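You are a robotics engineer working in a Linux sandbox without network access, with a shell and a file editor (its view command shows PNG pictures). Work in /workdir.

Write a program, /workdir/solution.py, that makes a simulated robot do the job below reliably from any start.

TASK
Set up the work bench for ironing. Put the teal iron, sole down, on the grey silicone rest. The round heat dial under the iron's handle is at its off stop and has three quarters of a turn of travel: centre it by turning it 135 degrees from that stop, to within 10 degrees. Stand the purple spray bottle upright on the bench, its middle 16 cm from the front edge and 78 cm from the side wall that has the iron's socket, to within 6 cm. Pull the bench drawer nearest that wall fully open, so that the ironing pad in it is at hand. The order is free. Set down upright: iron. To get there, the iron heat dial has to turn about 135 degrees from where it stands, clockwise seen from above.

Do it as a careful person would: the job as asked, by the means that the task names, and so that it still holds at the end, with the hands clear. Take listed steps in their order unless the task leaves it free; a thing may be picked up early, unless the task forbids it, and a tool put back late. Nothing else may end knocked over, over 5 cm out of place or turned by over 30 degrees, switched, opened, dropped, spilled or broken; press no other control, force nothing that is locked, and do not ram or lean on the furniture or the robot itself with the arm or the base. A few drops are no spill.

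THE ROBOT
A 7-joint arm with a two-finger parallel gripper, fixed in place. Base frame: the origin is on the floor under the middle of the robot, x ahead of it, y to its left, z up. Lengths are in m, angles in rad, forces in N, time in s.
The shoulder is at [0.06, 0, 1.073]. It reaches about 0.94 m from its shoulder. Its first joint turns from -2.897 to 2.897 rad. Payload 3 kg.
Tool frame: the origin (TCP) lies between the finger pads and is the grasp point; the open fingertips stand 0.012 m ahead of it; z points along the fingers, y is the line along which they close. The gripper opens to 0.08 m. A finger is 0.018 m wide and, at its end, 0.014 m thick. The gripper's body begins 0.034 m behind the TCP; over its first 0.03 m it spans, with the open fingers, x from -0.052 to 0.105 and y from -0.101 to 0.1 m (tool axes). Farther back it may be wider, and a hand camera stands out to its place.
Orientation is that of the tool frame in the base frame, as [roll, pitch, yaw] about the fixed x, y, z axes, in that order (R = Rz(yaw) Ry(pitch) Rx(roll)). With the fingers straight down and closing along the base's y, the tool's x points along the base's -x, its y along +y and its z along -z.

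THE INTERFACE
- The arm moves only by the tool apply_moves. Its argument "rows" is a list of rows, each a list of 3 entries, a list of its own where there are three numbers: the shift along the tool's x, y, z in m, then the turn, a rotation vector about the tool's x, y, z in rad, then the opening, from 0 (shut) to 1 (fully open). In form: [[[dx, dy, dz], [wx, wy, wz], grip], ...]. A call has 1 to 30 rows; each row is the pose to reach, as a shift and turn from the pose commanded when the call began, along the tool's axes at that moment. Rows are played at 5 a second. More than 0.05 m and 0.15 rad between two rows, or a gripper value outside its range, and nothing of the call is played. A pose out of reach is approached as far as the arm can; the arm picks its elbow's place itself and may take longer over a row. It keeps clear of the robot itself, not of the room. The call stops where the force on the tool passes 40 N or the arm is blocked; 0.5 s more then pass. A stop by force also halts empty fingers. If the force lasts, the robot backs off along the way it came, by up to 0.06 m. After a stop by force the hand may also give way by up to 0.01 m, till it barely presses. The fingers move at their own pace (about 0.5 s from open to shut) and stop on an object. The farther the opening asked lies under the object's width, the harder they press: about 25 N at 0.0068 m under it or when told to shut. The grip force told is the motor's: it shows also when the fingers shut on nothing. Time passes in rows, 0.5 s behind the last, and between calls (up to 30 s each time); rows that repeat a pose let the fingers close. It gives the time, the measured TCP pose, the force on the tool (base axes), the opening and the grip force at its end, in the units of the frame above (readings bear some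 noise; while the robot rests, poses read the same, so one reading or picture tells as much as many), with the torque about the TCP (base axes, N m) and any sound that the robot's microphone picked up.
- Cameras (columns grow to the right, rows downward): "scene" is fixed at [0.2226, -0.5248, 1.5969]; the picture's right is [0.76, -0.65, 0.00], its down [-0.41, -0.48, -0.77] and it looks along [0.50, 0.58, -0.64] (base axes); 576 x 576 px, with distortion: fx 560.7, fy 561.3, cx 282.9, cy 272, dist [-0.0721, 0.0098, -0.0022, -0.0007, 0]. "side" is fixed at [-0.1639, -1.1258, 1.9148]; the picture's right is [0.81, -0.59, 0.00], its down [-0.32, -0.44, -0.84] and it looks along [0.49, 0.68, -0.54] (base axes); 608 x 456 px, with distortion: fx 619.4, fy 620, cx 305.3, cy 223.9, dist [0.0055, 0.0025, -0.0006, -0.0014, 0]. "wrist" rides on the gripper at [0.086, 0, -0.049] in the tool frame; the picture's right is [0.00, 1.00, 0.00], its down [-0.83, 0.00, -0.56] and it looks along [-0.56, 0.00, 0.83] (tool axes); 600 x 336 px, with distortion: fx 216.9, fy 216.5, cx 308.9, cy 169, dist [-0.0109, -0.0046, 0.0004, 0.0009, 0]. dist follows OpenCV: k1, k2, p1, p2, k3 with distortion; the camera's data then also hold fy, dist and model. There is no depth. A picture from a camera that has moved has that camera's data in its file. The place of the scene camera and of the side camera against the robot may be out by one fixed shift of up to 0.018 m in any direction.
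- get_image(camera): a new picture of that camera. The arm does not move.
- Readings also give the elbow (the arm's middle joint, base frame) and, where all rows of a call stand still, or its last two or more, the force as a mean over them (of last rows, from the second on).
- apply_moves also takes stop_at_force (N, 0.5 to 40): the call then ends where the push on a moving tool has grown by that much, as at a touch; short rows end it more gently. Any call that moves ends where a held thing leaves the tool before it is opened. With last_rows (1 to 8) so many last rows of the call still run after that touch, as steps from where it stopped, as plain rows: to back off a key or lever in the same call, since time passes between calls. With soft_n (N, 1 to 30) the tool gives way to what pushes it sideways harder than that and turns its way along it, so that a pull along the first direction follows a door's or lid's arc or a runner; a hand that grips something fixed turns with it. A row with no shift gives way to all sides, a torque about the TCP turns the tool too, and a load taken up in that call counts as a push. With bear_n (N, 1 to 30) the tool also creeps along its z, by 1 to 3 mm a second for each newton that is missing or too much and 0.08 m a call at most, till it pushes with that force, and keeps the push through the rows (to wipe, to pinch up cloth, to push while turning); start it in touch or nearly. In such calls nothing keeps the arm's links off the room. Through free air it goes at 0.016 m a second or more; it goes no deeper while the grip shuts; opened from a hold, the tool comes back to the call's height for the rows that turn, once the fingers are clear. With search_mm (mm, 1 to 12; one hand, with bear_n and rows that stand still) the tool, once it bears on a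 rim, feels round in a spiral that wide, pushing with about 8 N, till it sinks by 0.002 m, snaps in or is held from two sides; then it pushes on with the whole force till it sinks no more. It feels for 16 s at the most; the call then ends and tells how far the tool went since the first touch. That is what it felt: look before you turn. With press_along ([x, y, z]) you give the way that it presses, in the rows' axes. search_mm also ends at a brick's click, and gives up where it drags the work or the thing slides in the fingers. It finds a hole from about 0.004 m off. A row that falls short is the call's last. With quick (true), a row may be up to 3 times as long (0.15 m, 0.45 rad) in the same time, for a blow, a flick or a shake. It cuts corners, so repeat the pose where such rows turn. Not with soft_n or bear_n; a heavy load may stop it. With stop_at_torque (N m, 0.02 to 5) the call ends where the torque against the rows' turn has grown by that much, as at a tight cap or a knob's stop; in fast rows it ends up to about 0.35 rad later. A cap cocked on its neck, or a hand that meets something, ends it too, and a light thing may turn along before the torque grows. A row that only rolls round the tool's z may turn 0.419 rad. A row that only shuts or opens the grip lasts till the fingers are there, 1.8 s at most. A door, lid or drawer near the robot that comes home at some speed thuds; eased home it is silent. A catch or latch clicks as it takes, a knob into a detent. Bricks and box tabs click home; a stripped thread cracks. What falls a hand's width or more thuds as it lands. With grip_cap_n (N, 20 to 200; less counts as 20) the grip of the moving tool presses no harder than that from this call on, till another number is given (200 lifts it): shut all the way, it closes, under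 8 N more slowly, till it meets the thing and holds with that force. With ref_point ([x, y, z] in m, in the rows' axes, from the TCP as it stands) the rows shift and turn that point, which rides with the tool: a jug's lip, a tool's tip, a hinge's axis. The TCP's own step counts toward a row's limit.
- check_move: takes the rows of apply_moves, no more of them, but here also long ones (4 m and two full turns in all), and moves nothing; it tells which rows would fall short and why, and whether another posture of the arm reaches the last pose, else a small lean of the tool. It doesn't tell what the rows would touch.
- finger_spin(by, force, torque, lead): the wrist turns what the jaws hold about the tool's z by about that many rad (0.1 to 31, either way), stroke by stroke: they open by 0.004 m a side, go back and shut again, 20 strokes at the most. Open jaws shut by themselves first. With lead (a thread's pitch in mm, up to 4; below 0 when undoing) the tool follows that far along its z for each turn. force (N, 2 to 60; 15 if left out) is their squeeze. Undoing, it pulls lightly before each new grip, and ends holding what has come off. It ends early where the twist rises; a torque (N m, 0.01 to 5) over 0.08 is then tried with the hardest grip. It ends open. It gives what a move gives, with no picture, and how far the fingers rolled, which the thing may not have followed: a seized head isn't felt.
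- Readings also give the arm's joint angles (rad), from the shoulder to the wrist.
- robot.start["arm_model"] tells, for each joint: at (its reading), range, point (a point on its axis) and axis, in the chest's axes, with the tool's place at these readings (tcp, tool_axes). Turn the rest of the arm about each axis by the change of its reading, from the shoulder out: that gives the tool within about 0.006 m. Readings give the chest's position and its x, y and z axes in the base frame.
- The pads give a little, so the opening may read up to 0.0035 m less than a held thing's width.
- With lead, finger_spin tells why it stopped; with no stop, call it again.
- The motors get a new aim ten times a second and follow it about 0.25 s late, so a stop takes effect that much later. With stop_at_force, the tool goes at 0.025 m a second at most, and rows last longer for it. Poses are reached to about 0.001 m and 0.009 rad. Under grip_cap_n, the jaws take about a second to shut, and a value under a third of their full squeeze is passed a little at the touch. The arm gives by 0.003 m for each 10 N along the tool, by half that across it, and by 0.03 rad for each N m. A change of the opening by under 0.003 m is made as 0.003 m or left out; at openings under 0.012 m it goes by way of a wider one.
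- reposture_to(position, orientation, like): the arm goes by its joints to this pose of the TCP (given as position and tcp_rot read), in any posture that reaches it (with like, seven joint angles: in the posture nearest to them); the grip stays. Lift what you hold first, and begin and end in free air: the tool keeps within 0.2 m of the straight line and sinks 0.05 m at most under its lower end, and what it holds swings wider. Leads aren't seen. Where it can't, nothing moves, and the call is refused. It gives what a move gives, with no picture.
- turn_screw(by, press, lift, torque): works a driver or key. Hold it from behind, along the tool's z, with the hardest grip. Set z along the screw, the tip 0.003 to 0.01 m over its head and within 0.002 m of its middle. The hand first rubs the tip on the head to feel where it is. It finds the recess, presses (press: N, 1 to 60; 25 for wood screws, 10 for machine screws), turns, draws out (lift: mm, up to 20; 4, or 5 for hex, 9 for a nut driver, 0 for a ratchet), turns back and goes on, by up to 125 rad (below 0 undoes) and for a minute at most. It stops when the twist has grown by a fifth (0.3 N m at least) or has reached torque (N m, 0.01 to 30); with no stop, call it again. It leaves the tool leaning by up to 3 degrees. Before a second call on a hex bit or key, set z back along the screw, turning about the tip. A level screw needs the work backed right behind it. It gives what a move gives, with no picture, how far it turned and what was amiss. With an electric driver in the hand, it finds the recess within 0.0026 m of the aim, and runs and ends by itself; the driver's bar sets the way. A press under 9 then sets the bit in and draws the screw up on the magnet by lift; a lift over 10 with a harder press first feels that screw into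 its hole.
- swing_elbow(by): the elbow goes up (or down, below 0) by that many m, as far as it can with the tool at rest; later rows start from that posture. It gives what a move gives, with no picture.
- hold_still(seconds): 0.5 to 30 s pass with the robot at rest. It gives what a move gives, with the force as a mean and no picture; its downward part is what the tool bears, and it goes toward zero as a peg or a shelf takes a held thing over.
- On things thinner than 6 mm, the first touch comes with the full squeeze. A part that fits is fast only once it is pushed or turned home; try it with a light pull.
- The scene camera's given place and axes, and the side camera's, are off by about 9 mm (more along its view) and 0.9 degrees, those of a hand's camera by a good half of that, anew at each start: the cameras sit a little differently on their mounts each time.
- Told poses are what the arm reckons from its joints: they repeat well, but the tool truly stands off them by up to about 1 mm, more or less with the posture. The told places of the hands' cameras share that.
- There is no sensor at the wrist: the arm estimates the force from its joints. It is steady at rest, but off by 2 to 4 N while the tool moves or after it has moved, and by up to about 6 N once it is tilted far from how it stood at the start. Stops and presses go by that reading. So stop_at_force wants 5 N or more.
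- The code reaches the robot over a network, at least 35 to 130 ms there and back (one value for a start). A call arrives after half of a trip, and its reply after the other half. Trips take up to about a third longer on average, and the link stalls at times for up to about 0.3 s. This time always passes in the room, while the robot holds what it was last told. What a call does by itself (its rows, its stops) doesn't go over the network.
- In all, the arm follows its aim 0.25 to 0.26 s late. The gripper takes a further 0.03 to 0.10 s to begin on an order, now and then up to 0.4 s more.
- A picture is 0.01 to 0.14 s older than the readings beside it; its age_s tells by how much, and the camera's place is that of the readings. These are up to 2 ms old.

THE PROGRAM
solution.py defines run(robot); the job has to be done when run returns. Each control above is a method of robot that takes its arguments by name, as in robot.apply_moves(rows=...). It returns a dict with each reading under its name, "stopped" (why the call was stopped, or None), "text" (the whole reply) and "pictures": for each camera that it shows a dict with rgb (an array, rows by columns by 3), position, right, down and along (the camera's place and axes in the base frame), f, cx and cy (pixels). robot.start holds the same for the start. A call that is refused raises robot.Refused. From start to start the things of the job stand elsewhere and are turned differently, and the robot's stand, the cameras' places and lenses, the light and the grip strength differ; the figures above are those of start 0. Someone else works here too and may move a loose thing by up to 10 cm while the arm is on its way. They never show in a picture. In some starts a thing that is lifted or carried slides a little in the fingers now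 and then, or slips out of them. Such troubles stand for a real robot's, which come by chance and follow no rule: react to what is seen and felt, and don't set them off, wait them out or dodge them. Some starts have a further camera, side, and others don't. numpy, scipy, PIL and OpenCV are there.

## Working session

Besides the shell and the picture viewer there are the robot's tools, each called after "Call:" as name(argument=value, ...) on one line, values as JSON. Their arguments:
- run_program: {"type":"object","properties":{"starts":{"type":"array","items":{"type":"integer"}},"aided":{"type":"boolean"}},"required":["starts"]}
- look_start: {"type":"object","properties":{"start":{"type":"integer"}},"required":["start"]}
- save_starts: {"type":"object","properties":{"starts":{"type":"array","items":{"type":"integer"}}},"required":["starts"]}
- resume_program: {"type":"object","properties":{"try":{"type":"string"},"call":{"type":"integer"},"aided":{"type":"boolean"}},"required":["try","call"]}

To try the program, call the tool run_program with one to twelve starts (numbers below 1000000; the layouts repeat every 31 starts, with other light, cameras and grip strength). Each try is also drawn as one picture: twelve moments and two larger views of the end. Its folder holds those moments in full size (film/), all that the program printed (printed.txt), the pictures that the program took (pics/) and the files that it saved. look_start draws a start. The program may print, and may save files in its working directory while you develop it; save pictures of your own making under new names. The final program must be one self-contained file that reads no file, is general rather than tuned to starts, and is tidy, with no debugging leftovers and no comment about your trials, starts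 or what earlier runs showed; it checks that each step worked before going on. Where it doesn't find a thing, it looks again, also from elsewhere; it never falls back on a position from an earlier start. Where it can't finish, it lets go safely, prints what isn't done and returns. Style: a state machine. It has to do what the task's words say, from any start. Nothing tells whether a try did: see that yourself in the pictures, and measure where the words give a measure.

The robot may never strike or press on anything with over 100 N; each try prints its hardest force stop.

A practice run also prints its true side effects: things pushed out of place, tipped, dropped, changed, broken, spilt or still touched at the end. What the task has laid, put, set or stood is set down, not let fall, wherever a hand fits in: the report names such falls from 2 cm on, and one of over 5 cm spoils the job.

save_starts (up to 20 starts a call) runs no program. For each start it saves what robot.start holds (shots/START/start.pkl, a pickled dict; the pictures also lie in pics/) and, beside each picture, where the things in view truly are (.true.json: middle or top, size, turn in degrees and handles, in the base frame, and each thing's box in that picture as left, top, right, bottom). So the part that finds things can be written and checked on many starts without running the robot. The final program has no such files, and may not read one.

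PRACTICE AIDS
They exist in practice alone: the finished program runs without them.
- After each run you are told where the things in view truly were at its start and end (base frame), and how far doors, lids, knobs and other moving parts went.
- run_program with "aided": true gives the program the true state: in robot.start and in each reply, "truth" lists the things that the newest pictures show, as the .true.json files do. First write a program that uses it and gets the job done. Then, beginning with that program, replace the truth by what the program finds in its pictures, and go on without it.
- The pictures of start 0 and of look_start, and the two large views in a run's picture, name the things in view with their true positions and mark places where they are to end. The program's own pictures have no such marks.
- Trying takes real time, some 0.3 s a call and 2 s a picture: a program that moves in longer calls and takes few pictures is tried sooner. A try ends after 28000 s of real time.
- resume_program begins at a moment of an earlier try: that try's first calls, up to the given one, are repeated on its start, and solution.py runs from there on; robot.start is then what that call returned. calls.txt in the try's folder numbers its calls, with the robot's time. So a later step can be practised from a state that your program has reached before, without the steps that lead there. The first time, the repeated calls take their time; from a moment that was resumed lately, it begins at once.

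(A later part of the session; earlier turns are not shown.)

```bash
cd /workdir; cat > summ.py <<'E'
import pickle,json,glob,os,sys
import numpy as np
def truth(s):
    T={}
    for f in glob.glob(f'shots/{s}/pics/*.true.json'):
        for t in json.load(open(f))['things']: T[t['name']]=t
    return T
if __name__=='__main__':
  for s in sorted(int(x) for x in os.listdir('shots')):
    d=pickle.load(open(f'shots/{s}/start.pkl','rb'))
    T=truth(s)
    b=T['work bench']; yaw=np.radians(b['yaw'])
    u=np.array([np.sin(yaw),-np.cos(yaw)]); v=np.array([np.cos(yaw),np.sin(yaw)])
    o=np.array(b['top'][:2])-0.43*u+0.72*v
    def B(p): q=np.array(p[:2])-o; return '(%.3f %.3f)'%(q@u,q@v)
    def W(t): return '%s %4d'%(B(t['centre']),(t['yaw']-b['yaw']+90+180)%360-180)
    ir=T['iron']
    print('%2d'%s,len(d['pictures']),'byaw %d'%(b['yaw']-90),'rob',B([0.06,0]),'iron',W(ir),'r=%.2f'%np.hypot(ir['centre'][0]-.06,ir['centre'][1]),'rest',W(T['silicone iron rest']),'bot',W(T['small spray bottle']),'h',B(T['left bench drawer']['handles'][0]) if 'left bench drawer' in T else None,'z%.2f'%b['top'][2],'tcp',B(d['position']),'cam',B(d['pictures']['scene']['position']))
E
python3 summ.py
python3 - <<'E'
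from PIL import Image
import os
os.chdir('/workdir')
for cam,w,h,n in (('scene',384,384,5),('wrist',480,269,4),('side',456,342,4)):
  for k in range(2):
    ss=list(range(k*20,k*20+20))
    M=Image.new('RGB',(w*n,h*((len(ss)+n-1)//n)))
    for i,s in enumerate(ss):
        M.paste(Image.open(f'shots/{s}/pics/000_{cam}.png').resize((w,h)),((i%n)*w,(i//n)*h))
    M.save(f'/tmp/m_{cam}{k}.png')
E
```

```text
 0 3 byaw 0 rob (-0.590 -0.400) iron (0.267 -0.137)  149 r=0.90 rest (0.250 -0.350)   90 bot (0.173 -0.628)  132 h (-0.037 -0.267) z0.76 tcp (-0.121 -0.354) cam (-0.427 -0.925)
 1 3 byaw 0 rob (-0.390 -0.600) iron (0.250 -0.120)   90 r=0.80 rest (0.250 -0.350)   90 bot (0.211 -0.602)  -46 h (-0.037 -0.267) z0.76 tcp (-0.031 -0.416) cam (0.710 -0.442)
 2 3 byaw 0 rob (-0.490 -0.600) iron (0.214 -0.134)   13 r=0.84 rest (0.262 -0.341)  -99 bot (0.166 -0.577)   56 h (-0.037 -0.267) z0.76 tcp (-0.105 -0.485) cam (-0.382 -1.193)
 3 3 byaw 0 rob (-0.440 -0.550) iron (0.246 -0.036)   -5 r=0.86 rest (0.258 -0.314)  -48 bot (0.229 -0.551)   96 h (-0.037 -0.266) z0.76 tcp (-0.161 -0.158) cam (0.093 -1.188)
 4 3 byaw -45 rob (-0.308 -0.558) iron (0.281 -0.091)   59 r=0.75 rest (0.250 -0.350)   90 bot (0.171 -0.542) -115 h (-0.037 -0.267) z0.76 tcp (0.057 -0.424) cam (-0.671 -0.123)
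 5 3 byaw -45 rob (-0.408 -0.657) iron (0.236 -0.091) -128 r=0.86 rest (0.281 -0.422)   87 bot (0.127 -0.619)   41 h (-0.037 -0.267) z0.76 tcp (-0.276 -0.347) cam (-0.746 -0.092)
 6 3 byaw 0 rob (-0.290 -0.600) iron (0.282 -0.100) -159 r=0.76 rest (0.250 -0.350)   90 bot (0.167 -0.617)   23 h (-0.037 -0.267) z0.76 tcp (0.021 -0.368) cam (0.587 -0.668)
 7 3 byaw 0 rob (-0.590 -0.400) iron (0.228 -0.071)  -69 r=0.88 rest (0.250 -0.350)   90 bot (0.166 -0.489)   43 h (-0.037 -0.267) z0.76 tcp (-0.319 -0.046) cam (-0.400 -1.047)
 8 3 byaw 0 rob (-0.490 -0.600) iron (0.227 -0.131)   -4 r=0.86 rest (0.273 -0.408)  -92 bot (0.173 -0.571) -127 h (-0.037 -0.266) z0.76 tcp (-0.092 -0.772) cam (0.219 -1.081)
 9 3 byaw 0 rob (-0.290 -0.700) iron (0.281 -0.101) -178 r=0.83 rest (0.257 -0.397)  -90 bot (0.159 -0.557) -179 h (-0.037 -0.267) z0.76 tcp (0.009 -0.427) cam (0.128 -1.044)
10 3 byaw 0 rob (-0.440 -0.550) iron (0.245 -0.094)   37 r=0.82 rest (0.229 -0.327)  -91 bot (0.187 -0.620)  -98 h (-0.037 -0.266) z0.76 tcp (-0.123 -0.320) cam (-0.084 -1.192)
11 3 byaw -45 rob (-0.407 -0.557) iron (0.240 -0.101)  -10 r=0.79 rest (0.297 -0.378) -177 bot (0.207 -0.659)   15 h (-0.037 -0.266) z0.76 tcp (0.090 -0.675) cam (-0.293 -1.140)
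12 3 byaw -45 rob (-0.357 -0.608) iron (0.238 -0.127)   26 r=0.76 rest (0.301 -0.437)  174 bot (0.215 -0.669)   -7 h (-0.036 -0.267) z0.76 tcp (0.078 -0.756) cam (0.724 -0.560)
13 3 byaw -45 rob (-0.358 -0.707) iron (0.257 -0.094)  175 r=0.87 rest (0.250 -0.350)   90 bot (0.153 -0.494)  -36 h (-0.037 -0.267) z0.76 tcp (-0.126 -0.436) cam (0.102 -1.215)
14 3 byaw -45 rob (-0.258 -0.608) iron (0.269 -0.154)  -14 r=0.70 rest (0.250 -0.350)   90 bot (0.193 -0.534)   95 h (-0.037 -0.267) z0.76 tcp (0.108 -0.691) cam (0.640 -0.809)
15 3 byaw -45 rob (-0.358 -0.607) iron (0.225 -0.078)  -55 r=0.79 rest (0.250 -0.349)   90 bot (0.192 -0.533) -179 h (-0.037 -0.266) z0.76 tcp (-0.031 -0.523) cam (0.094 -1.038)
16 3 byaw -45 rob (-0.458 -0.407) iron (0.300 -0.099) -112 r=0.82 rest (0.250 -0.350)   90 bot (0.212 -0.511)  -14 h (-0.037 -0.267) z0.76 tcp (-0.046 -0.265) cam (0.523 -0.907)
17 3 byaw -45 rob (-0.508 -0.508) iron (0.224 -0.122)    1 r=0.83 rest (0.250 -0.350)   90 bot (0.121 -0.551)   89 h (-0.037 -0.267) z0.76 tcp (-0.293 -0.183) cam (-0.232 -1.016)
18 3 byaw 0 rob (-0.390 -0.700) iron (0.240 -0.101)   92 r=0.87 rest (0.250 -0.350)   90 bot (0.182 -0.573)   58 h (-0.037 -0.267) z0.76 tcp (-0.347 -0.190) cam (-0.249 -1.269)
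19 3 byaw -45 rob (-0.458 -0.557) iron (0.315 -0.101)  175 r=0.90 rest (0.250 -0.350)   90 bot (0.208 -0.569)  -61 h (-0.037 -0.267) z0.76 tcp (0.011 -0.479) cam (0.345 -1.143)
20 3 byaw 0 rob (-0.290 -0.700) iron (0.313 -0.062) -169 r=0.88 rest (0.256 -0.388)  -77 bot (0.190 -0.609)   66 h (-0.037 -0.267) z0.76 tcp (0.049 -0.421) cam (0.683 -0.777)
21 3 byaw 0 rob (-0.290 -0.800) iron (0.231 -0.081)   48 r=0.89 rest (0.250 -0.350)   90 bot (0.212 -0.536) -161 h (-0.037 -0.267) z0.76 tcp (0.189 -0.733) cam (-0.884 -0.305)
22 3 byaw 0 rob (-0.290 -0.700) iron (0.242 -0.109)  -72 r=0.80 rest (0.282 -0.415)  -86 bot (0.147 -0.598) -114 h (-0.037 -0.267) z0.76 tcp (0.168 -0.704) cam (-0.763 -0.174)
23 3 byaw 0 rob (-0.290 -0.700) iron (0.264 -0.103)  156 r=0.81 rest (0.250 -0.350)   90 bot (0.144 -0.579)  132 h (-0.037 -0.267) z0.76 tcp (0.106 -0.408) cam (-0.033 -1.334)
24 3 byaw 0 rob (-0.540 -0.450) iron (0.220 -0.089)   40 r=0.84 rest (0.228 -0.417)   96 bot (0.217 -0.606)  141 h (-0.037 -0.266) z0.76 tcp (-0.238 -0.223) cam (0.074 -1.074)
25 3 byaw -45 rob (-0.308 -0.757) iron (0.251 -0.145) -175 r=0.83 rest (0.294 -0.433)  -88 bot (0.173 -0.621) -154 h None z0.76 tcp (0.087 -0.540) cam (0.668 -0.648)
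26 3 byaw 0 rob (-0.390 -0.600) iron (0.246 -0.094)  -90 r=0.81 rest (0.250 -0.350)   90 bot (0.221 -0.616)  111 h (-0.037 -0.267) z0.76 tcp (-0.026 -0.656) cam (0.067 -1.081)
27 3 byaw -45 rob (-0.508 -0.557) iron (0.244 -0.069) -137 r=0.90 rest (0.250 -0.350)   90 bot (0.137 -0.592)  174 h (-0.037 -0.267) z0.76 tcp (-0.197 -0.398) cam (-0.102 -1.153)
28 3 byaw -45 rob (-0.557 -0.407) iron (0.237 -0.090) -128 r=0.86 rest (0.250 -0.349)   90 bot (0.124 -0.547)  -25 h (-0.037 -0.266) z0.76 tcp (-0.116 -0.494) cam (0.021 -1.116)
29 3 byaw 0 rob (-0.290 -0.600) iron (0.295 -0.032)   -8 r=0.82 rest (0.250 -0.350)   90 bot (0.213 -0.511) -172 h (-0.037 -0.267) z0.76 tcp (-0.070 -0.122) cam (-0.085 -1.232)
30 3 byaw 0 rob (-0.340 -0.650) iron (0.254 -0.058) -132 r=0.84 rest (0.250 -0.350)   90 bot (0.216 -0.500)   82 h (-0.037 -0.267) z0.76 tcp (0.069 -0.688) cam (-0.787 -0.242)
31 3 byaw 0 rob (-0.590 -0.400) iron (0.267 -0.137)  149 r=0.90 rest (0.250 -0.350)   90 bot (0.173 -0.628)  132 h (-0.037 -0.267) z0.76 tcp (-0.223 -0.342) cam (-0.335 -1.013)
32 3 byaw 0 rob (-0.390 -0.600) iron (0.250 -0.120)   90 r=0.80 rest (0.250 -0.350)   90 bot (0.211 -0.602)  -46 h (-0.037 -0.267) z0.76 tcp (-0.301 -0.136) cam (-0.271 -0.935)
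33 3 byaw 0 rob (-0.490 -0.600) iron (0.214 -0.134)   13 r=0.84 rest (0.262 -0.341)  -99 bot (0.166 -0.577)   56 h (-0.037 -0.267) z0.76 tcp (-0.094 -0.478) cam (-0.057 -1.168)Traceback (most recent call last):
  File "/workdir/summ.py", line 12, in <module>
    b=T['work bench']; yaw=np.radians(b['yaw'])
      ~^^^^^^^^^^^^^^
KeyError: 'work bench'
```

View /tmp/m_scene0.png

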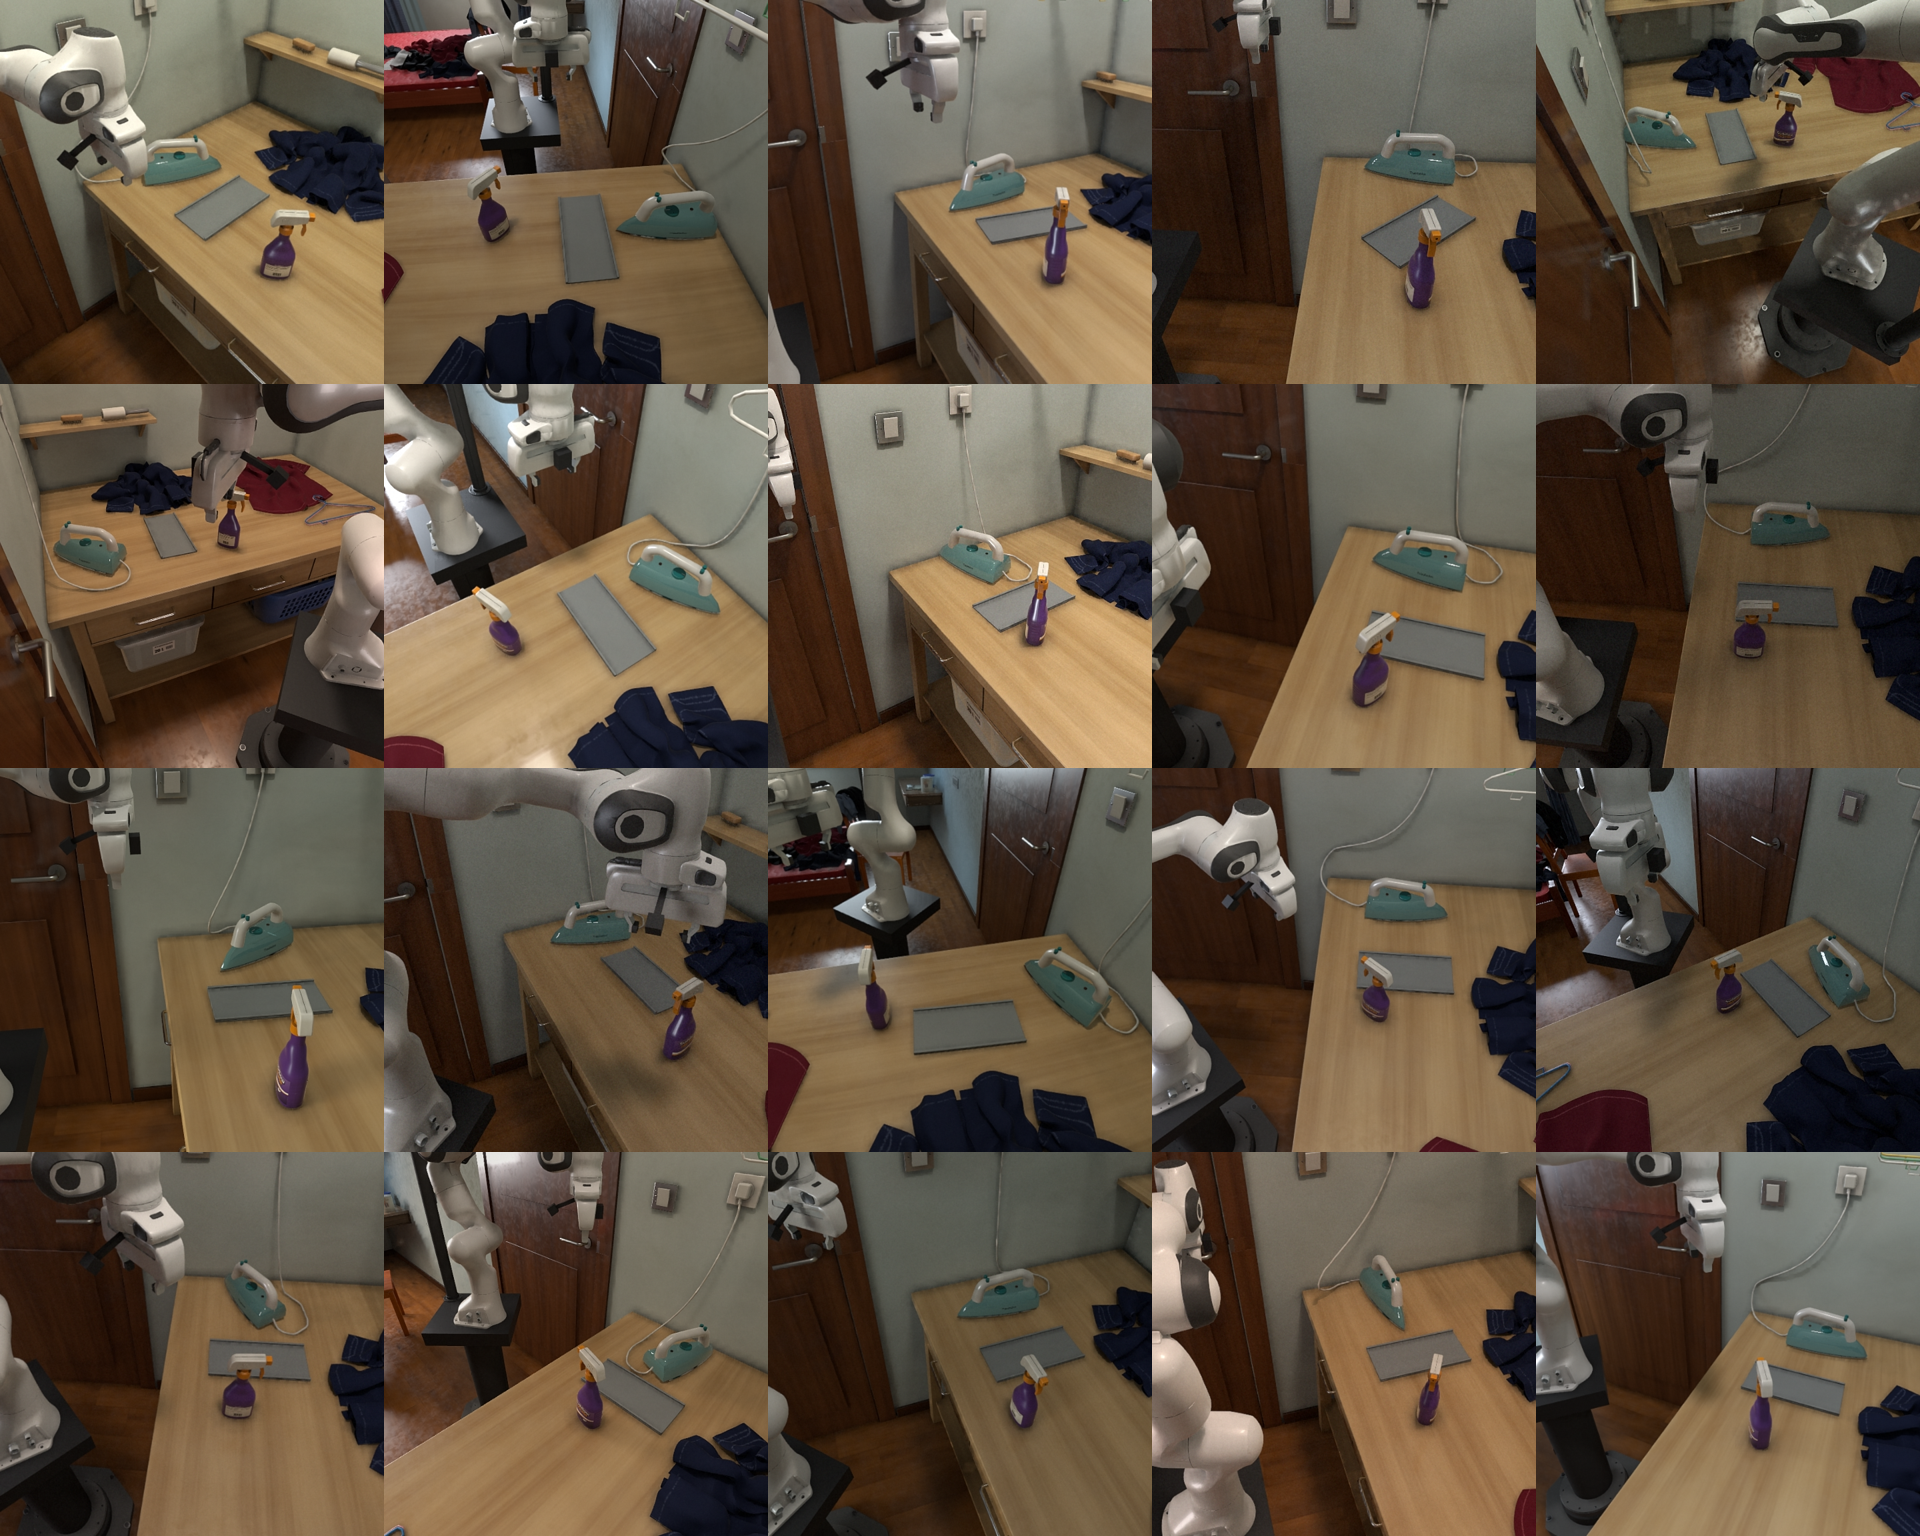

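View /tmp/m_wrist0.png

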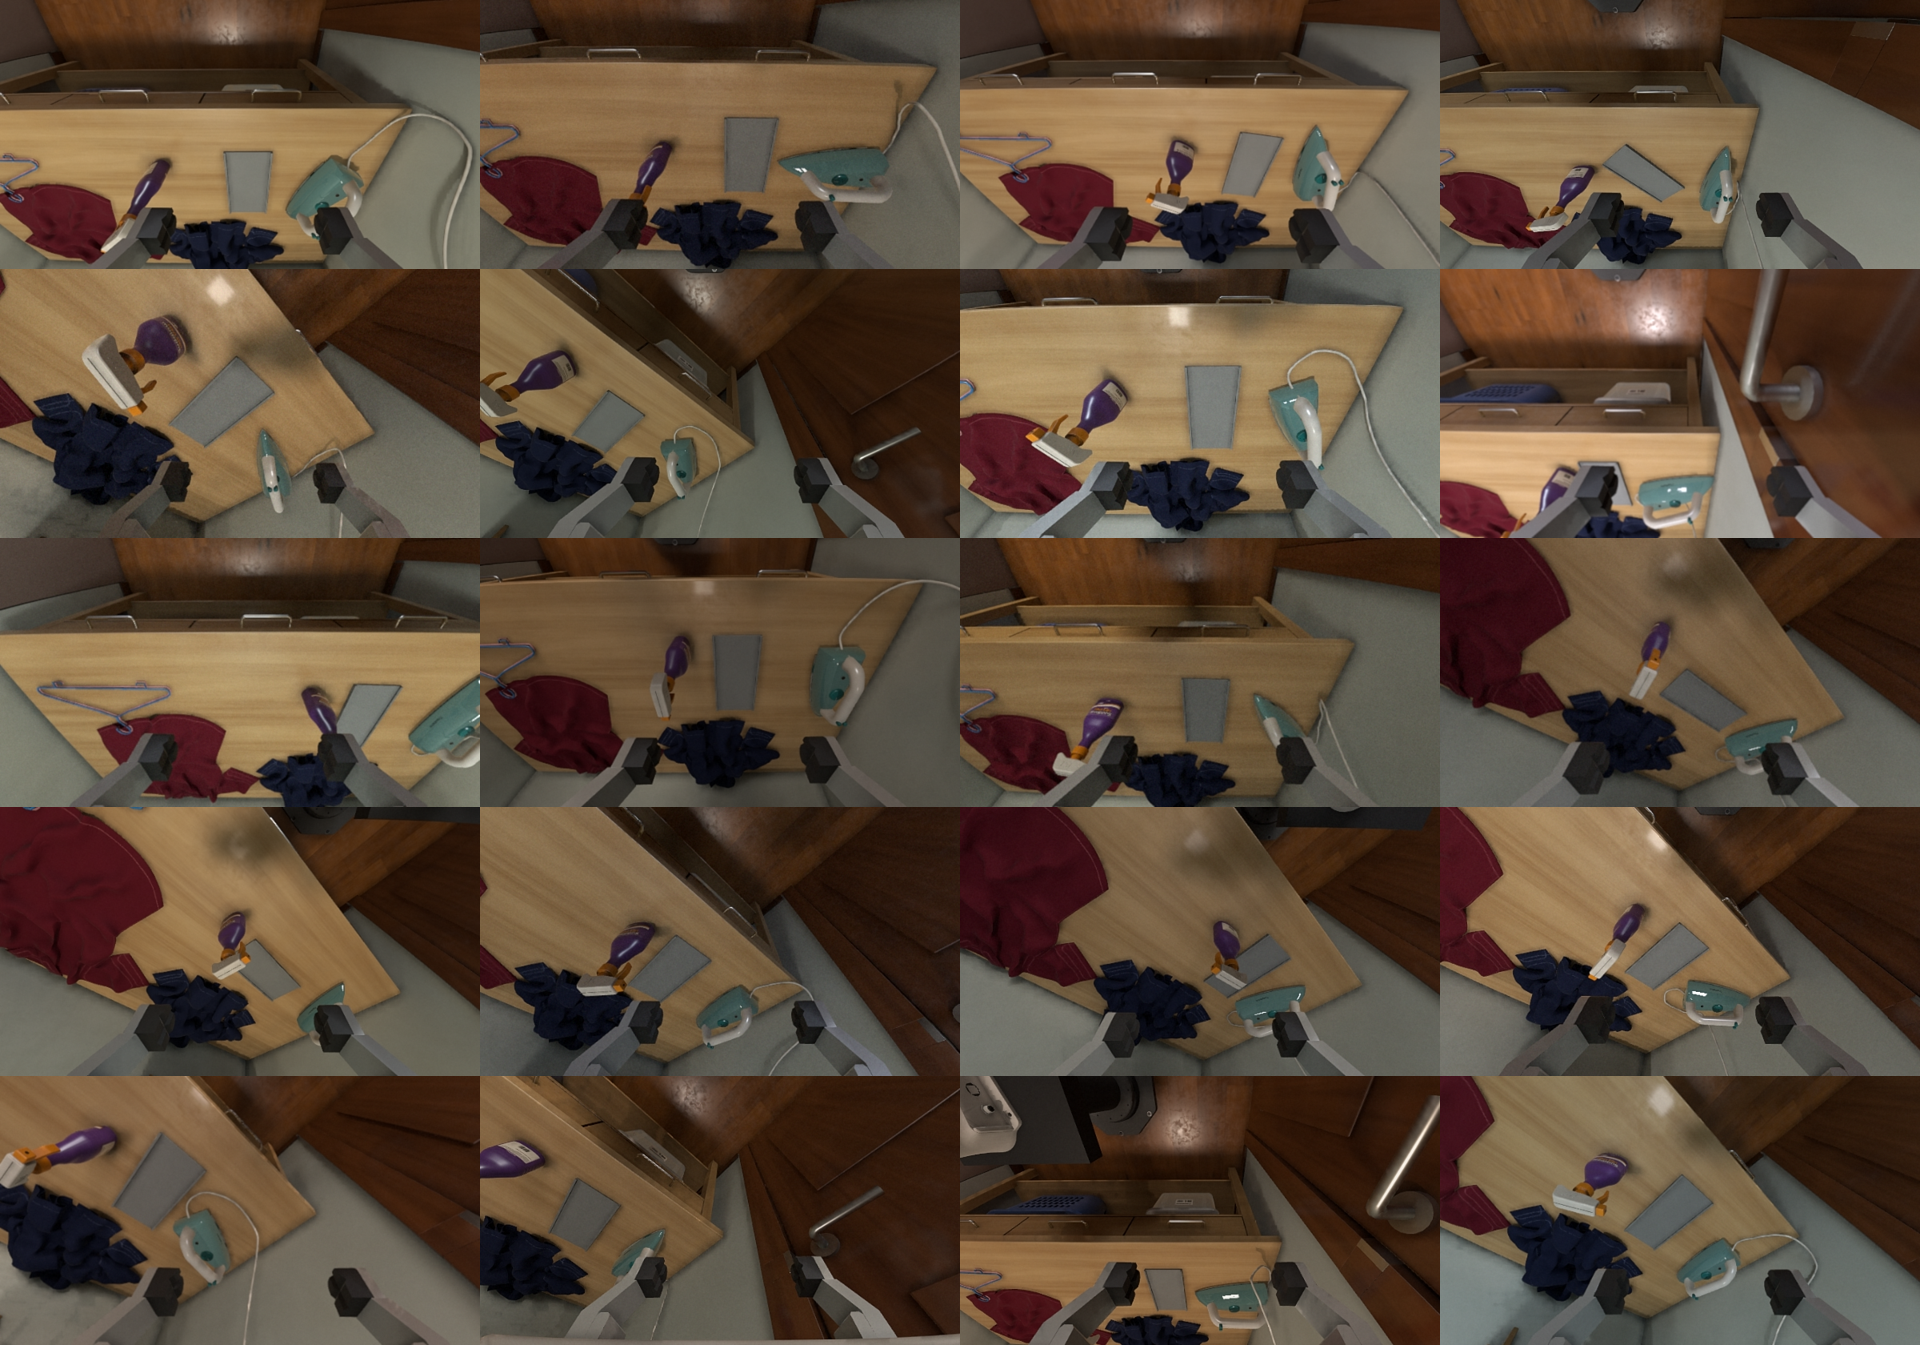

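```bash
cd /workdir; python3 - <<'E'
from PIL import Image
import json
ss=[1,3,6,8,12,14,20,25,16,10,2,9]
M=Image.new('RGB',(480*4,400*3))
for i,s in enumerate(ss):
    T={t['name']:t for t in json.load(open(f'shots/{s}/pics/000_scene.true.json'))['things']}
    b=T['iron']['box']; cx=(b[0]+b[2])/2; cy=(b[1]+b[3])/2
    im=Image.open(f'shots/{s}/pics/000_scene.png').crop((cx-84,cy-70,cx+84,cy+70)).resize((480,400),Image.LANCZOS)
    M.paste(im,((i%4)*480,(i//4)*400))
M.save('/tmp/irons.png')
E
```

```text
(no output)
```

View /tmp/irons.png

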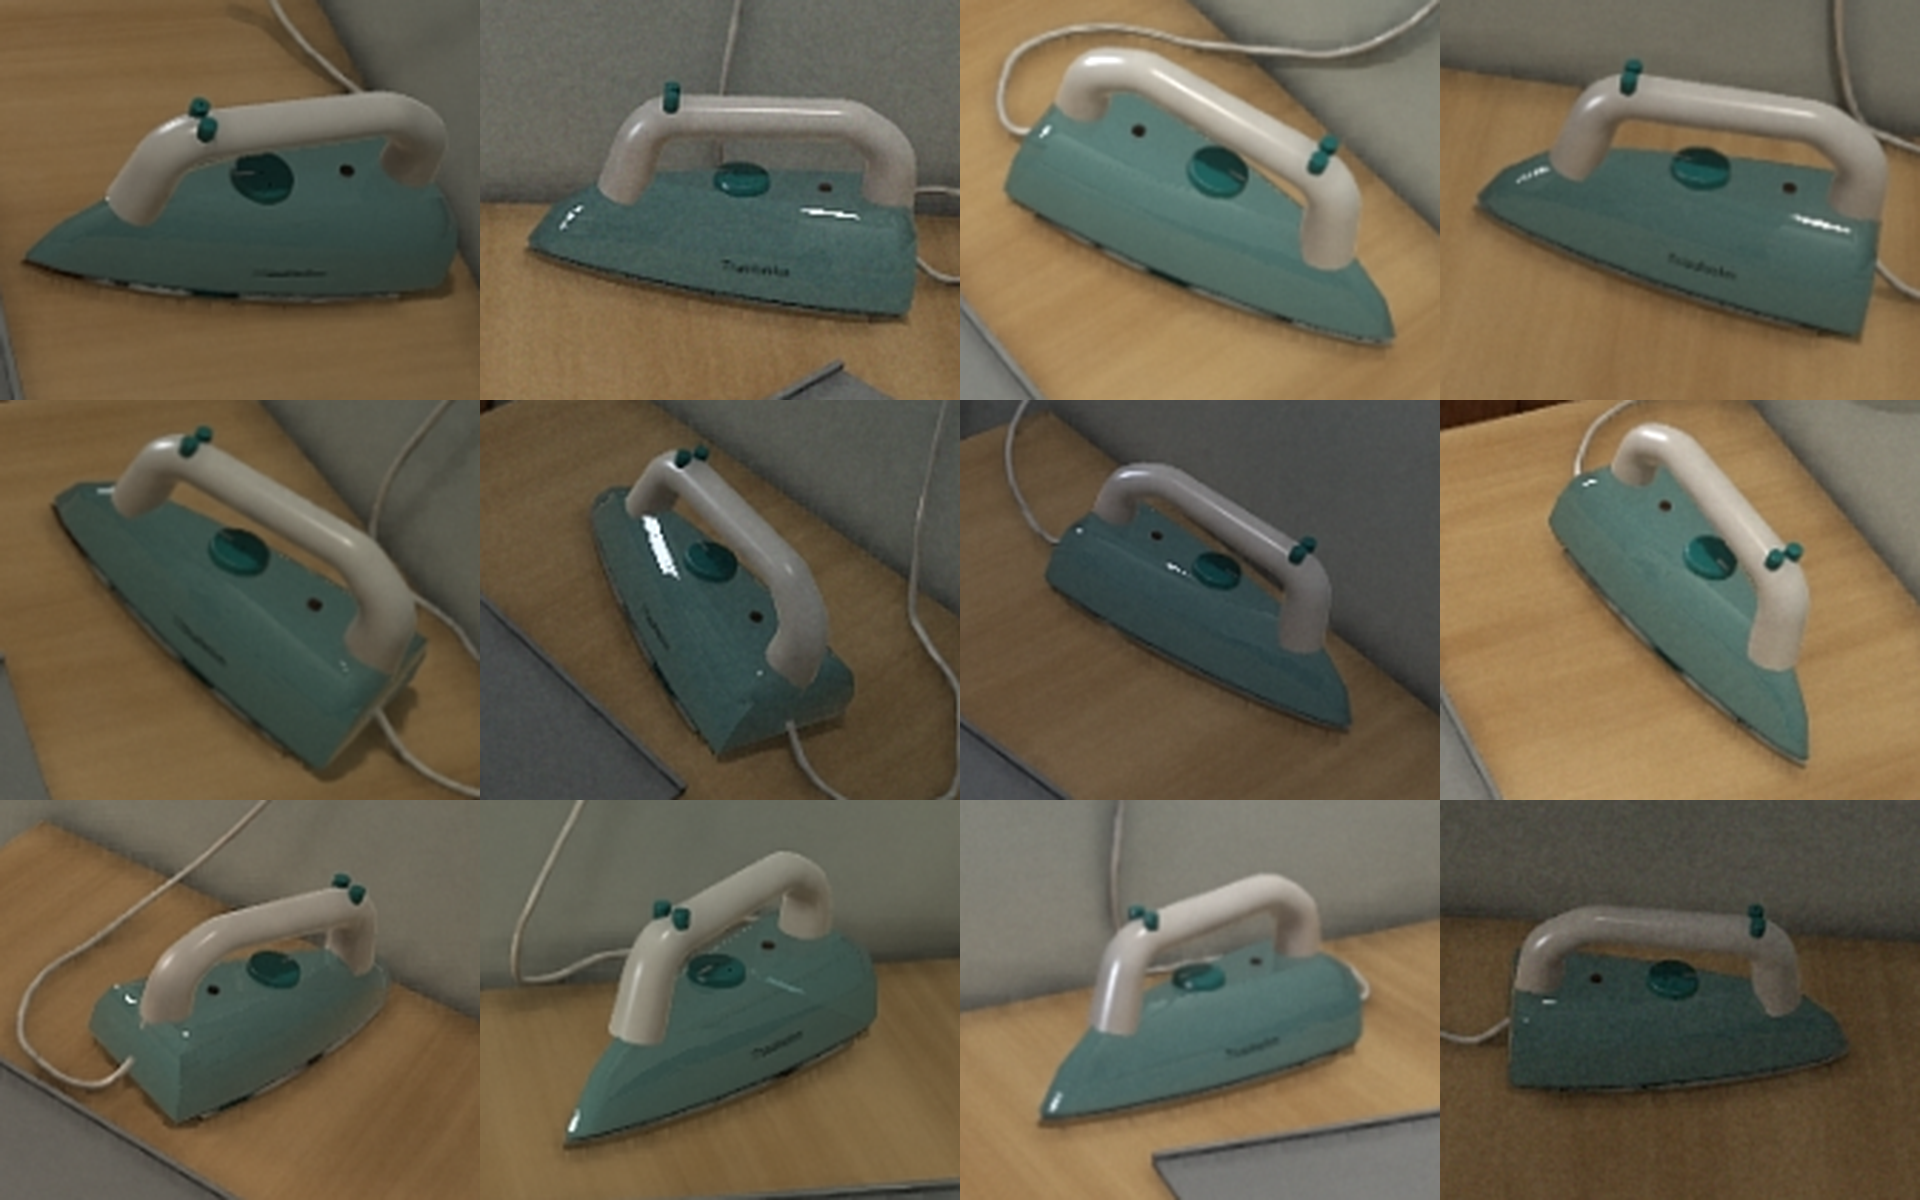

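```bash
mkdir -p /workdir/dev; cd /workdir; cat > dev/base.py <<'E'
import numpy as np, pickle, time
from scipy.spatial.transform import Rotation as Rot
def unit(v):
    v=np.asarray(v,float); return v/np.linalg.norm(v)
def frame_zx(z,x):
    z=unit(z); x=np.asarray(x,float); x=unit(x-z*(x@z)); return np.column_stack([x,np.cross(z,x),z])
class H:
    def __init__(s,robot):
        s.r=robot; s.last=robot.start; s.grip=1.0; s.log=[]
    @property
    def p(s): return np.array(s.last['position'])
    @property
    def R(s): return Rot.from_euler('xyz',s.last['tcp_rot']).as_matrix()
    def go(s,p=None,R=None,grip=None,step=0.04,turn=0.13,hold=0,**kw):
        p0,R0=s.p,s.R
        p=p0 if p is None else np.asarray(p,float); R=R0 if R is None else R
        if grip is not None: s.grip=grip
        d=R0.T@(p-p0); w=Rot.from_matrix(R0.T@R).as_rotvec()
        n=max(1,int(np.ceil(max(np.linalg.norm(d)/step,np.linalg.norm(w)/turn))))
        m=min(n,30-hold)
        rows=[[list(map(float,d*(i/n))),list(map(float,w*(i/n))),s.grip] for i in range(1,m+1)]
        rows+=[rows[-1]]*hold
        t=time.time()
        s.last=s.r.apply_moves(rows=rows,**kw)
        print('go t=%.1f'%s.last['time'],'err',np.round((s.p-p)*1000,1),'%.3f'%np.linalg.norm(Rot.from_matrix(s.R.T@R).as_rotvec()),'F',s.last['contact_force'],'w',s.last['grip_width'],s.last['grasp_force'],'q',s.last['joint angles'],s.last['stopped'])
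        if m<n and not s.last['stopped']: return s.go(p,R,None,step,turn,hold,**kw)
        return s.last
    def snap(s,cam='wrist',tag=''):
        r=s.r.get_image(camera=cam); pic=dict(r['pictures'][cam]); 
        s.log.append(dict(tag=tag,cam=cam,pic=pic,p=s.p,R=s.R,w=s.last['grip_width'],truth=r.get('truth')))
        return r
    def save(s): pickle.dump(s.log,open('log.pkl','wb'))
def things(r):
    t=r['truth']
    return {x['name']:x for x in t}
E
cat dev/base.py > solution.py; cat >> solution.py <<'E'
def run(robot):
    h=H(robot); T=things(robot.start)
    print(type(robot),[a for a in dir(robot) if not a.startswith('_')])
    D=frame_zx([0,0,-1],[-1,0,0])
    r=h.go([0.55,0.25,1.1],D); print(r['text']); print(list(r), list(r['pictures']))
    r=h.snap(); print(r['text']); print(list(r))
    print(robot.check_move(rows=[[[-0.5,0,0],[0,0,0],1]]))
    h.go([0.62,0.38,1.0],D); h.snap()
    h.go([0.66,0.45,0.97],D); h.snap()
    h.go([0.62,0.47,0.93],D); h.snap()
    h.go([0.58,0.47,0.88],D); h.snap(); h.snap('scene'); h.snap('side')
    h.go([0.58,0.47,0.88],D,grip=0.0,hold=3); h.snap()
    h.go([0.55,0.25,1.0],D,grip=1.0); h.snap()
    h.go([0.33,0.3,0.9],D); h.snap()
    h.save()
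E
```

```text
(no output)
```

Call:
run_program(starts=[1], aided=true)

```text
start 1: the program ran to its end; ended at 12 s after 19 calls; force stops 0; side effects: none; picture: runs/003_start1/film.png
truly, at the start (base frame, m): iron middle [0.7, 0.48, 0.836], turned 90.0 degrees; silicone iron rest middle [0.7, 0.25, 0.766], turned 90.0 degrees; iron heat dial middle [0.7, 0.495, 0.839], turned to 0.0 degrees (shut 0.0, open 270.0); small spray bottle middle [0.661, -0.002, 0.872], turned -46.0 degrees; work bench top [0.88, -0.12, 0.76], turned 90.0 degrees; left bench drawer middle [0.612, 0.333, 0.632], slid to 0.0 (shut 0.0, open 0.33); small spray bottle trigger middle [0.64, 0.02, 0.94], turned to -0.0 degrees (shut 0.0, open 20.0)
truly, at the end (base frame, m): iron middle [0.7, 0.48, 0.836], turned 90.0 degrees; silicone iron rest middle [0.7, 0.25, 0.766], turned 90.0 degrees; iron heat dial middle [0.7, 0.495, 0.839], turned to 0.0 degrees (shut 0.0, open 270.0); small spray bottle middle [0.661, -0.002, 0.872], turned -46.0 degrees; work bench top [0.88, -0.12, 0.76], turned 90.0 degrees; left bench drawer middle [0.612, 0.333, 0.632], slid to 0.0 (shut 0.0, open 0.33); iron cord middle [0.601, 0.609, 0.946]; small spray bottle trigger middle [0.64, 0.02, 0.94], turned to -0.0 degrees (shut 0.0, open 20.0)
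truly, parts that move: iron heat dial turns from 0 (shut) to 270 (open) degrees: 0 at the start, 0 to 0 on the way, 0 at the end; left bench drawer slides from 0 (shut) to 330 (open) mm: 0 at the start, 0 to 0 on the way, 0 at the end; small spray bottle trigger turns from 0 (shut) to 20 (open) degrees: -0 at the start, -0 to -0 on the way, -0 at the end; bench light switch rocker turns from -7 (shut) to 7 (open) degrees: 7 at the start, 7 to 7 on the way, 7 at the end
clear posture reaches the last pose from here)', 'truth': [{'name': 'iron', 'centre': [0.7, 0.48, 0.836], 'size': [0.28, 0.115, 0.151], 'yaw': 90.0, 'tilt': 0, 'foot_top_z': [0.76, 0.911], 'handles': [[0.7, 0.49, 0.889]]}, {'name': 'silicone iron rest', 'centre': [0.7, 0.25, 0.766], 'size': [0.14, 0.296, 0.012], 'yaw': 90.0, 'tilt': 0, 'foot_top_z': [0.76, 0.772]}, {'name': 'iron heat dial', 'centre': [0.7, 0.495, 0.839], 'handles': [[0.7, 0.495, 0.84]], 'moves': 'turns', 'axis': [0.0, 0.0, -1.0], 'pivot': [0.7, 0.495, 0.834], 'now': 0.0, 'shut_open': [0.0, 270.0]}, {'name': 'small spray bottle', 'centre': [0.661, -0.002, 0.872], 'size': [0.099, 0.052, 0.225], 'yaw': -46.0, 'tilt': 0, 'foot_top_z': [0.76, 0.985]}, {'name': 'work bench', 'top': [0.88, -0.12, 0.76], 'size': [1.44, 0.86], 'yaw': 90.0}, {'name': 'left bench drawer', 'centre': [0.612, 0.333, 0.632], 'handles': [[0.413, 0.333, 0.655]], 'moves': 'slides', 'axis': [-1.0, 0.0, 0.0], 'now': 0.0, 'shut_open': [0.0, 0.33]}, {'name': 'small spray bottle trigger', 'centre': [0.64, 0.02, 0.94], 'handles': [[0.635, 0.025, 0.935]], 'moves': 'turns', 'axis': [-0.72, -0.7, 0.0], 'pivot': [0.643, 0.017, 0.963], 'now': -0.0, 'shut_open': [0.0, 20.0]}, {'name': 'iron cord', 'centre': [0.601, 0.609, 0.946], 'corners': [[0.482, 0.576, 0.815], [0.465, 0.541, 0.865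], [0.731, 0.637, 1.263], [0.731, 0.637, 1.263]], 'top_z': 1.27}, {'name': 'bench light switch rocker', 'centre': [0.48, 0.645, 1.243], 'handles': [[0.48, 0.645, 1.223]], 'moves': 'turns', 'axis': [1.0, 0.0, 0.0], 'pivot': [0.48, 0.646, 1.243], 'now': 7.0, 'shut_open': [-7.0, 7.0]}], 'pictures': {}}
go t=3.1 err [ 0.5 -0.6  0.8] 0.002 F [0.4, 0.6, -1.0] w 0.08 0.0 q [0.508, 0.457, 0.105, 1.618, -0.054, 1.07, 0.628] None
go t=4.3 err [-0.6  0.2 -0.5] 0.002 F [0.1, 0.0, -1.3] w 0.08 0.0 q [0.574, 0.75, 0.105, 1.218, -0.079, 1.176, 0.681] None
go t=5.3 err [ 0.6 -0.3  0.4] 0.006 F [1.7, -0.2, -0.8] w 0.08 0.1 q [0.614, 0.714, 0.112, 1.388, -0.087, 1.038, 0.744] None
go t=6.3 err [-0.4  0.2  0.3] 0.003 F [-0.7, 1.6, -0.4] w 0.08 0.0 q [0.641, 0.686, 0.115, 1.573, -0.094, 0.892, 0.791] None
go t=7.9 err [-0.3  0.3  0.6] 0.003 F [-0.6, 1.6, -0.9] w 0.0 17.3 q [0.641, 0.686, 0.117, 1.569, -0.094, 0.894, 0.789] None
go t=10.1 err [ 0.6 -1.2 -1.5] 0.002 F [0.8, 1.3, -0.8] w 0.0799 0.1 q [0.4, 0.089, 0.072, 2.155, -0.007, 0.897, 0.473] None
go t=12.3 err [-0.2 -0.1  0.8] 0.003 F [1.3, 0.0, -0.1] w 0.0799 0.1 q [0.572, -0.11, 0.276, 2.712, 0.056, 0.534, 0.796] None
```

```bash
cd /workdir/runs/003_start1; ls . pics film; cut -c1-600 printed.txt | head -50; cat calls.txt | cut -c1-200
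```

```text
.:
calls.txt
film
film.png
log.pkl
pics
printed.txt
solution.py

film:
00_0s.png
01_0s.png
02_5s.png
03_5s.png
04_5s.png
05_6s.png
06_6s.png
07_12s.png
08_12s.png
09_12s.png
10_12s.png
11_12s.png

pics:
000_scene.json
000_scene.png
000_side.json
000_side.png
000_wrist.json
000_wrist.png
002_wrist.json
002_wrist.png
005_wrist.json
005_wrist.png
007_wrist.json
007_wrist.png
010_wrist.json
010_wrist.png
012_wrist.json
012_wrist.png
013_scene.json
013_scene.png
014_side.json
014_side.png
016_wrist.json
016_wrist.png
018_wrist.json
018_wrist.png
021_wrist.json
021_wrist.png
<class '__main__.Robot'> ['Refused', 'start']
go t=1.4 err [ 0.5  0.6 -0.4] 0.004 F [-0.9, -0.4, -0.2] w 0.08 0.2 q [0.417, -0.009, 0.054, 2.004, 0.0, 1.15, 0.473] None
time: 1.4
position: [0.5505, 0.2506, 1.0996]
tcp_rot: [-3.14, -0.004, -3.141]
contact_force: [-0.9, -0.4, -0.2]
ft_torque: [-0.04, -0.2, -0.08]
grip_width: 0.08
grasp_force: 0.2
joint angles: [0.417, -0.009, 0.054, 2.004, 0.0, 1.15, 0.473]
elbow: [0.1309, 0.0361, 1.3901]
joints allow a turn about the tool's z of: [1.571, -4.014]
chest position: [-0.0, 0.0001, 1.073]
chest axes: [[1.0, 0.0, 0.0], [0.0, 1.0, 0.0], [0.0, 0.0, 1.0]]
['stopped', 'text', 'time', 'position', 'tcp_rot', 'contact_force', 'ft_torque', 'grip_width', 'grasp_force', 'joint angles', 'elbow', "joints allow a turn about the tool's z of", 'chest position', 'chest axes', 'truth', 'pictures'] []
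taken
['stopped', 'text', 'taken', 'truth', 'pictures']
{'stopped': None, 'text': 'would fall short: row 1 (row 1: the arm is stretched; short by 0.263 m and 0.0 rad; no clear posture reaches the last pose from here)', 'would fall short': 'row 1 (row 1: the arm is stretched; short by 0.263 m and 0.0 rad; no clear posture reaches the last pose from here)', 'truth': [{'name': 'iron', 'centre': [0.7, 0.48, 0.836], 'size': [0.28, 0.115, 0.151], 'yaw': 90.0, 'tilt': 0, 'foot_top_z': [0.76, 0.911], 'handles': [[0.7, 0.49, 0.889]]}, {'name': 'silicone iron rest', 'centre': [0.7, 0.25, 0.766], 'size': [0.14, 0.296, 0.012], 'yaw': 90.0, 'tilt': 0, 'foot_top
go t=3.1 err [ 0.5 -0.6  0.8] 0.002 F [0.4, 0.6, -1.0] w 0.08 0.0 q [0.508, 0.457, 0.105, 1.618, -0.054, 1.07, 0.628] None
go t=4.3 err [-0.6  0.2 -0.5] 0.002 F [0.1, 0.0, -1.3] w 0.08 0.0 q [0.574, 0.75, 0.105, 1.218, -0.079, 1.176, 0.681] None
go t=5.3 err [ 0.6 -0.3  0.4] 0.006 F [1.7, -0.2, -0.8] w 0.08 0.1 q [0.614, 0.714, 0.112, 1.388, -0.087, 1.038, 0.744] None
go t=6.3 err [-0.4  0.2  0.3] 0.003 F [-0.7, 1.6, -0.4] w 0.08 0.0 q [0.641, 0.686, 0.115, 1.573, -0.094, 0.892, 0.791] None
go t=7.9 err [-0.3  0.3  0.6] 0.003 F [-0.6, 1.6, -0.9] w 0.0 17.3 q [0.641, 0.686, 0.117, 1.569, -0.094, 0.894, 0.789] None
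go t=10.1 err [ 0.6 -1.2 -1.5] 0.002 F [0.8, 1.3, -0.8] w 0.0799 0.1 q [0.4, 0.089, 0.072, 2.155, -0.007, 0.897, 0.473] None
go t=12.3 err [-0.2 -0.1  0.8] 0.003 F [1.3, 0.0, -0.1] w 0.0799 0.1 q [0.572, -0.11, 0.276, 2.712, 0.056, 0.534, 0.796] None
1 1.4 s apply_moves
2 1.4 s get_image
3 1.5 s check_move
4 3.1 s apply_moves
5 3.1 s get_image
6 4.3 s apply_moves
7 4.4 s get_image
8 5.3 s apply_moves
9 5.4 s get_image
10 6.3 s apply_moves
11 6.4 s get_image
12 6.5 s get_image
13 6.5 s get_image
14 7.9 s apply_moves
15 8.0 s get_image
16 10.1 s apply_moves
17 10.2 s get_image
18 12.3 s apply_moves
19 12.3 s get_image
```

```bash
cd /workdir; cat > dev/mosaic.py <<'E'
import sys
from PIL import Image, ImageDraw
def mosaic(files,out,cols=2,scale=1.0):
    ims=[Image.open(f).convert('RGB') for f in files]
    w=int(max(i.width for i in ims)*scale); h=int(max(i.height for i in ims)*scale)
    M=Image.new('RGB',(w*cols,h*((len(ims)+cols-1)//cols)))
    for k,im in enumerate(ims):
        im=im.resize((int(im.width*scale),int(im.height*scale)),Image.LANCZOS)
        ImageDraw.Draw(im).text((3,3),files[k].split('/')[-1],fill=(255,255,0))
        M.paste(im,((k%cols)*w,(k//cols)*h))
    M.save(out)
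if __name__=='__main__':
    mosaic(sys.argv[3:],'/tmp/m.png',int(sys.argv[1]),float(sys.argv[2]))
E
cd runs/003_start1/pics; python3 /workdir/dev/mosaic.py 2 1.4 005_wrist.png 007_wrist.png 012_wrist.png 016_wrist.png 018_wrist.png 021_wrist.png; cp /tmp/m.png /tmp/m1.png;  python3 /workdir/dev/mosaic.py 2 1.4 013_scene.png 014_side.png
```

```text
(no output)
```

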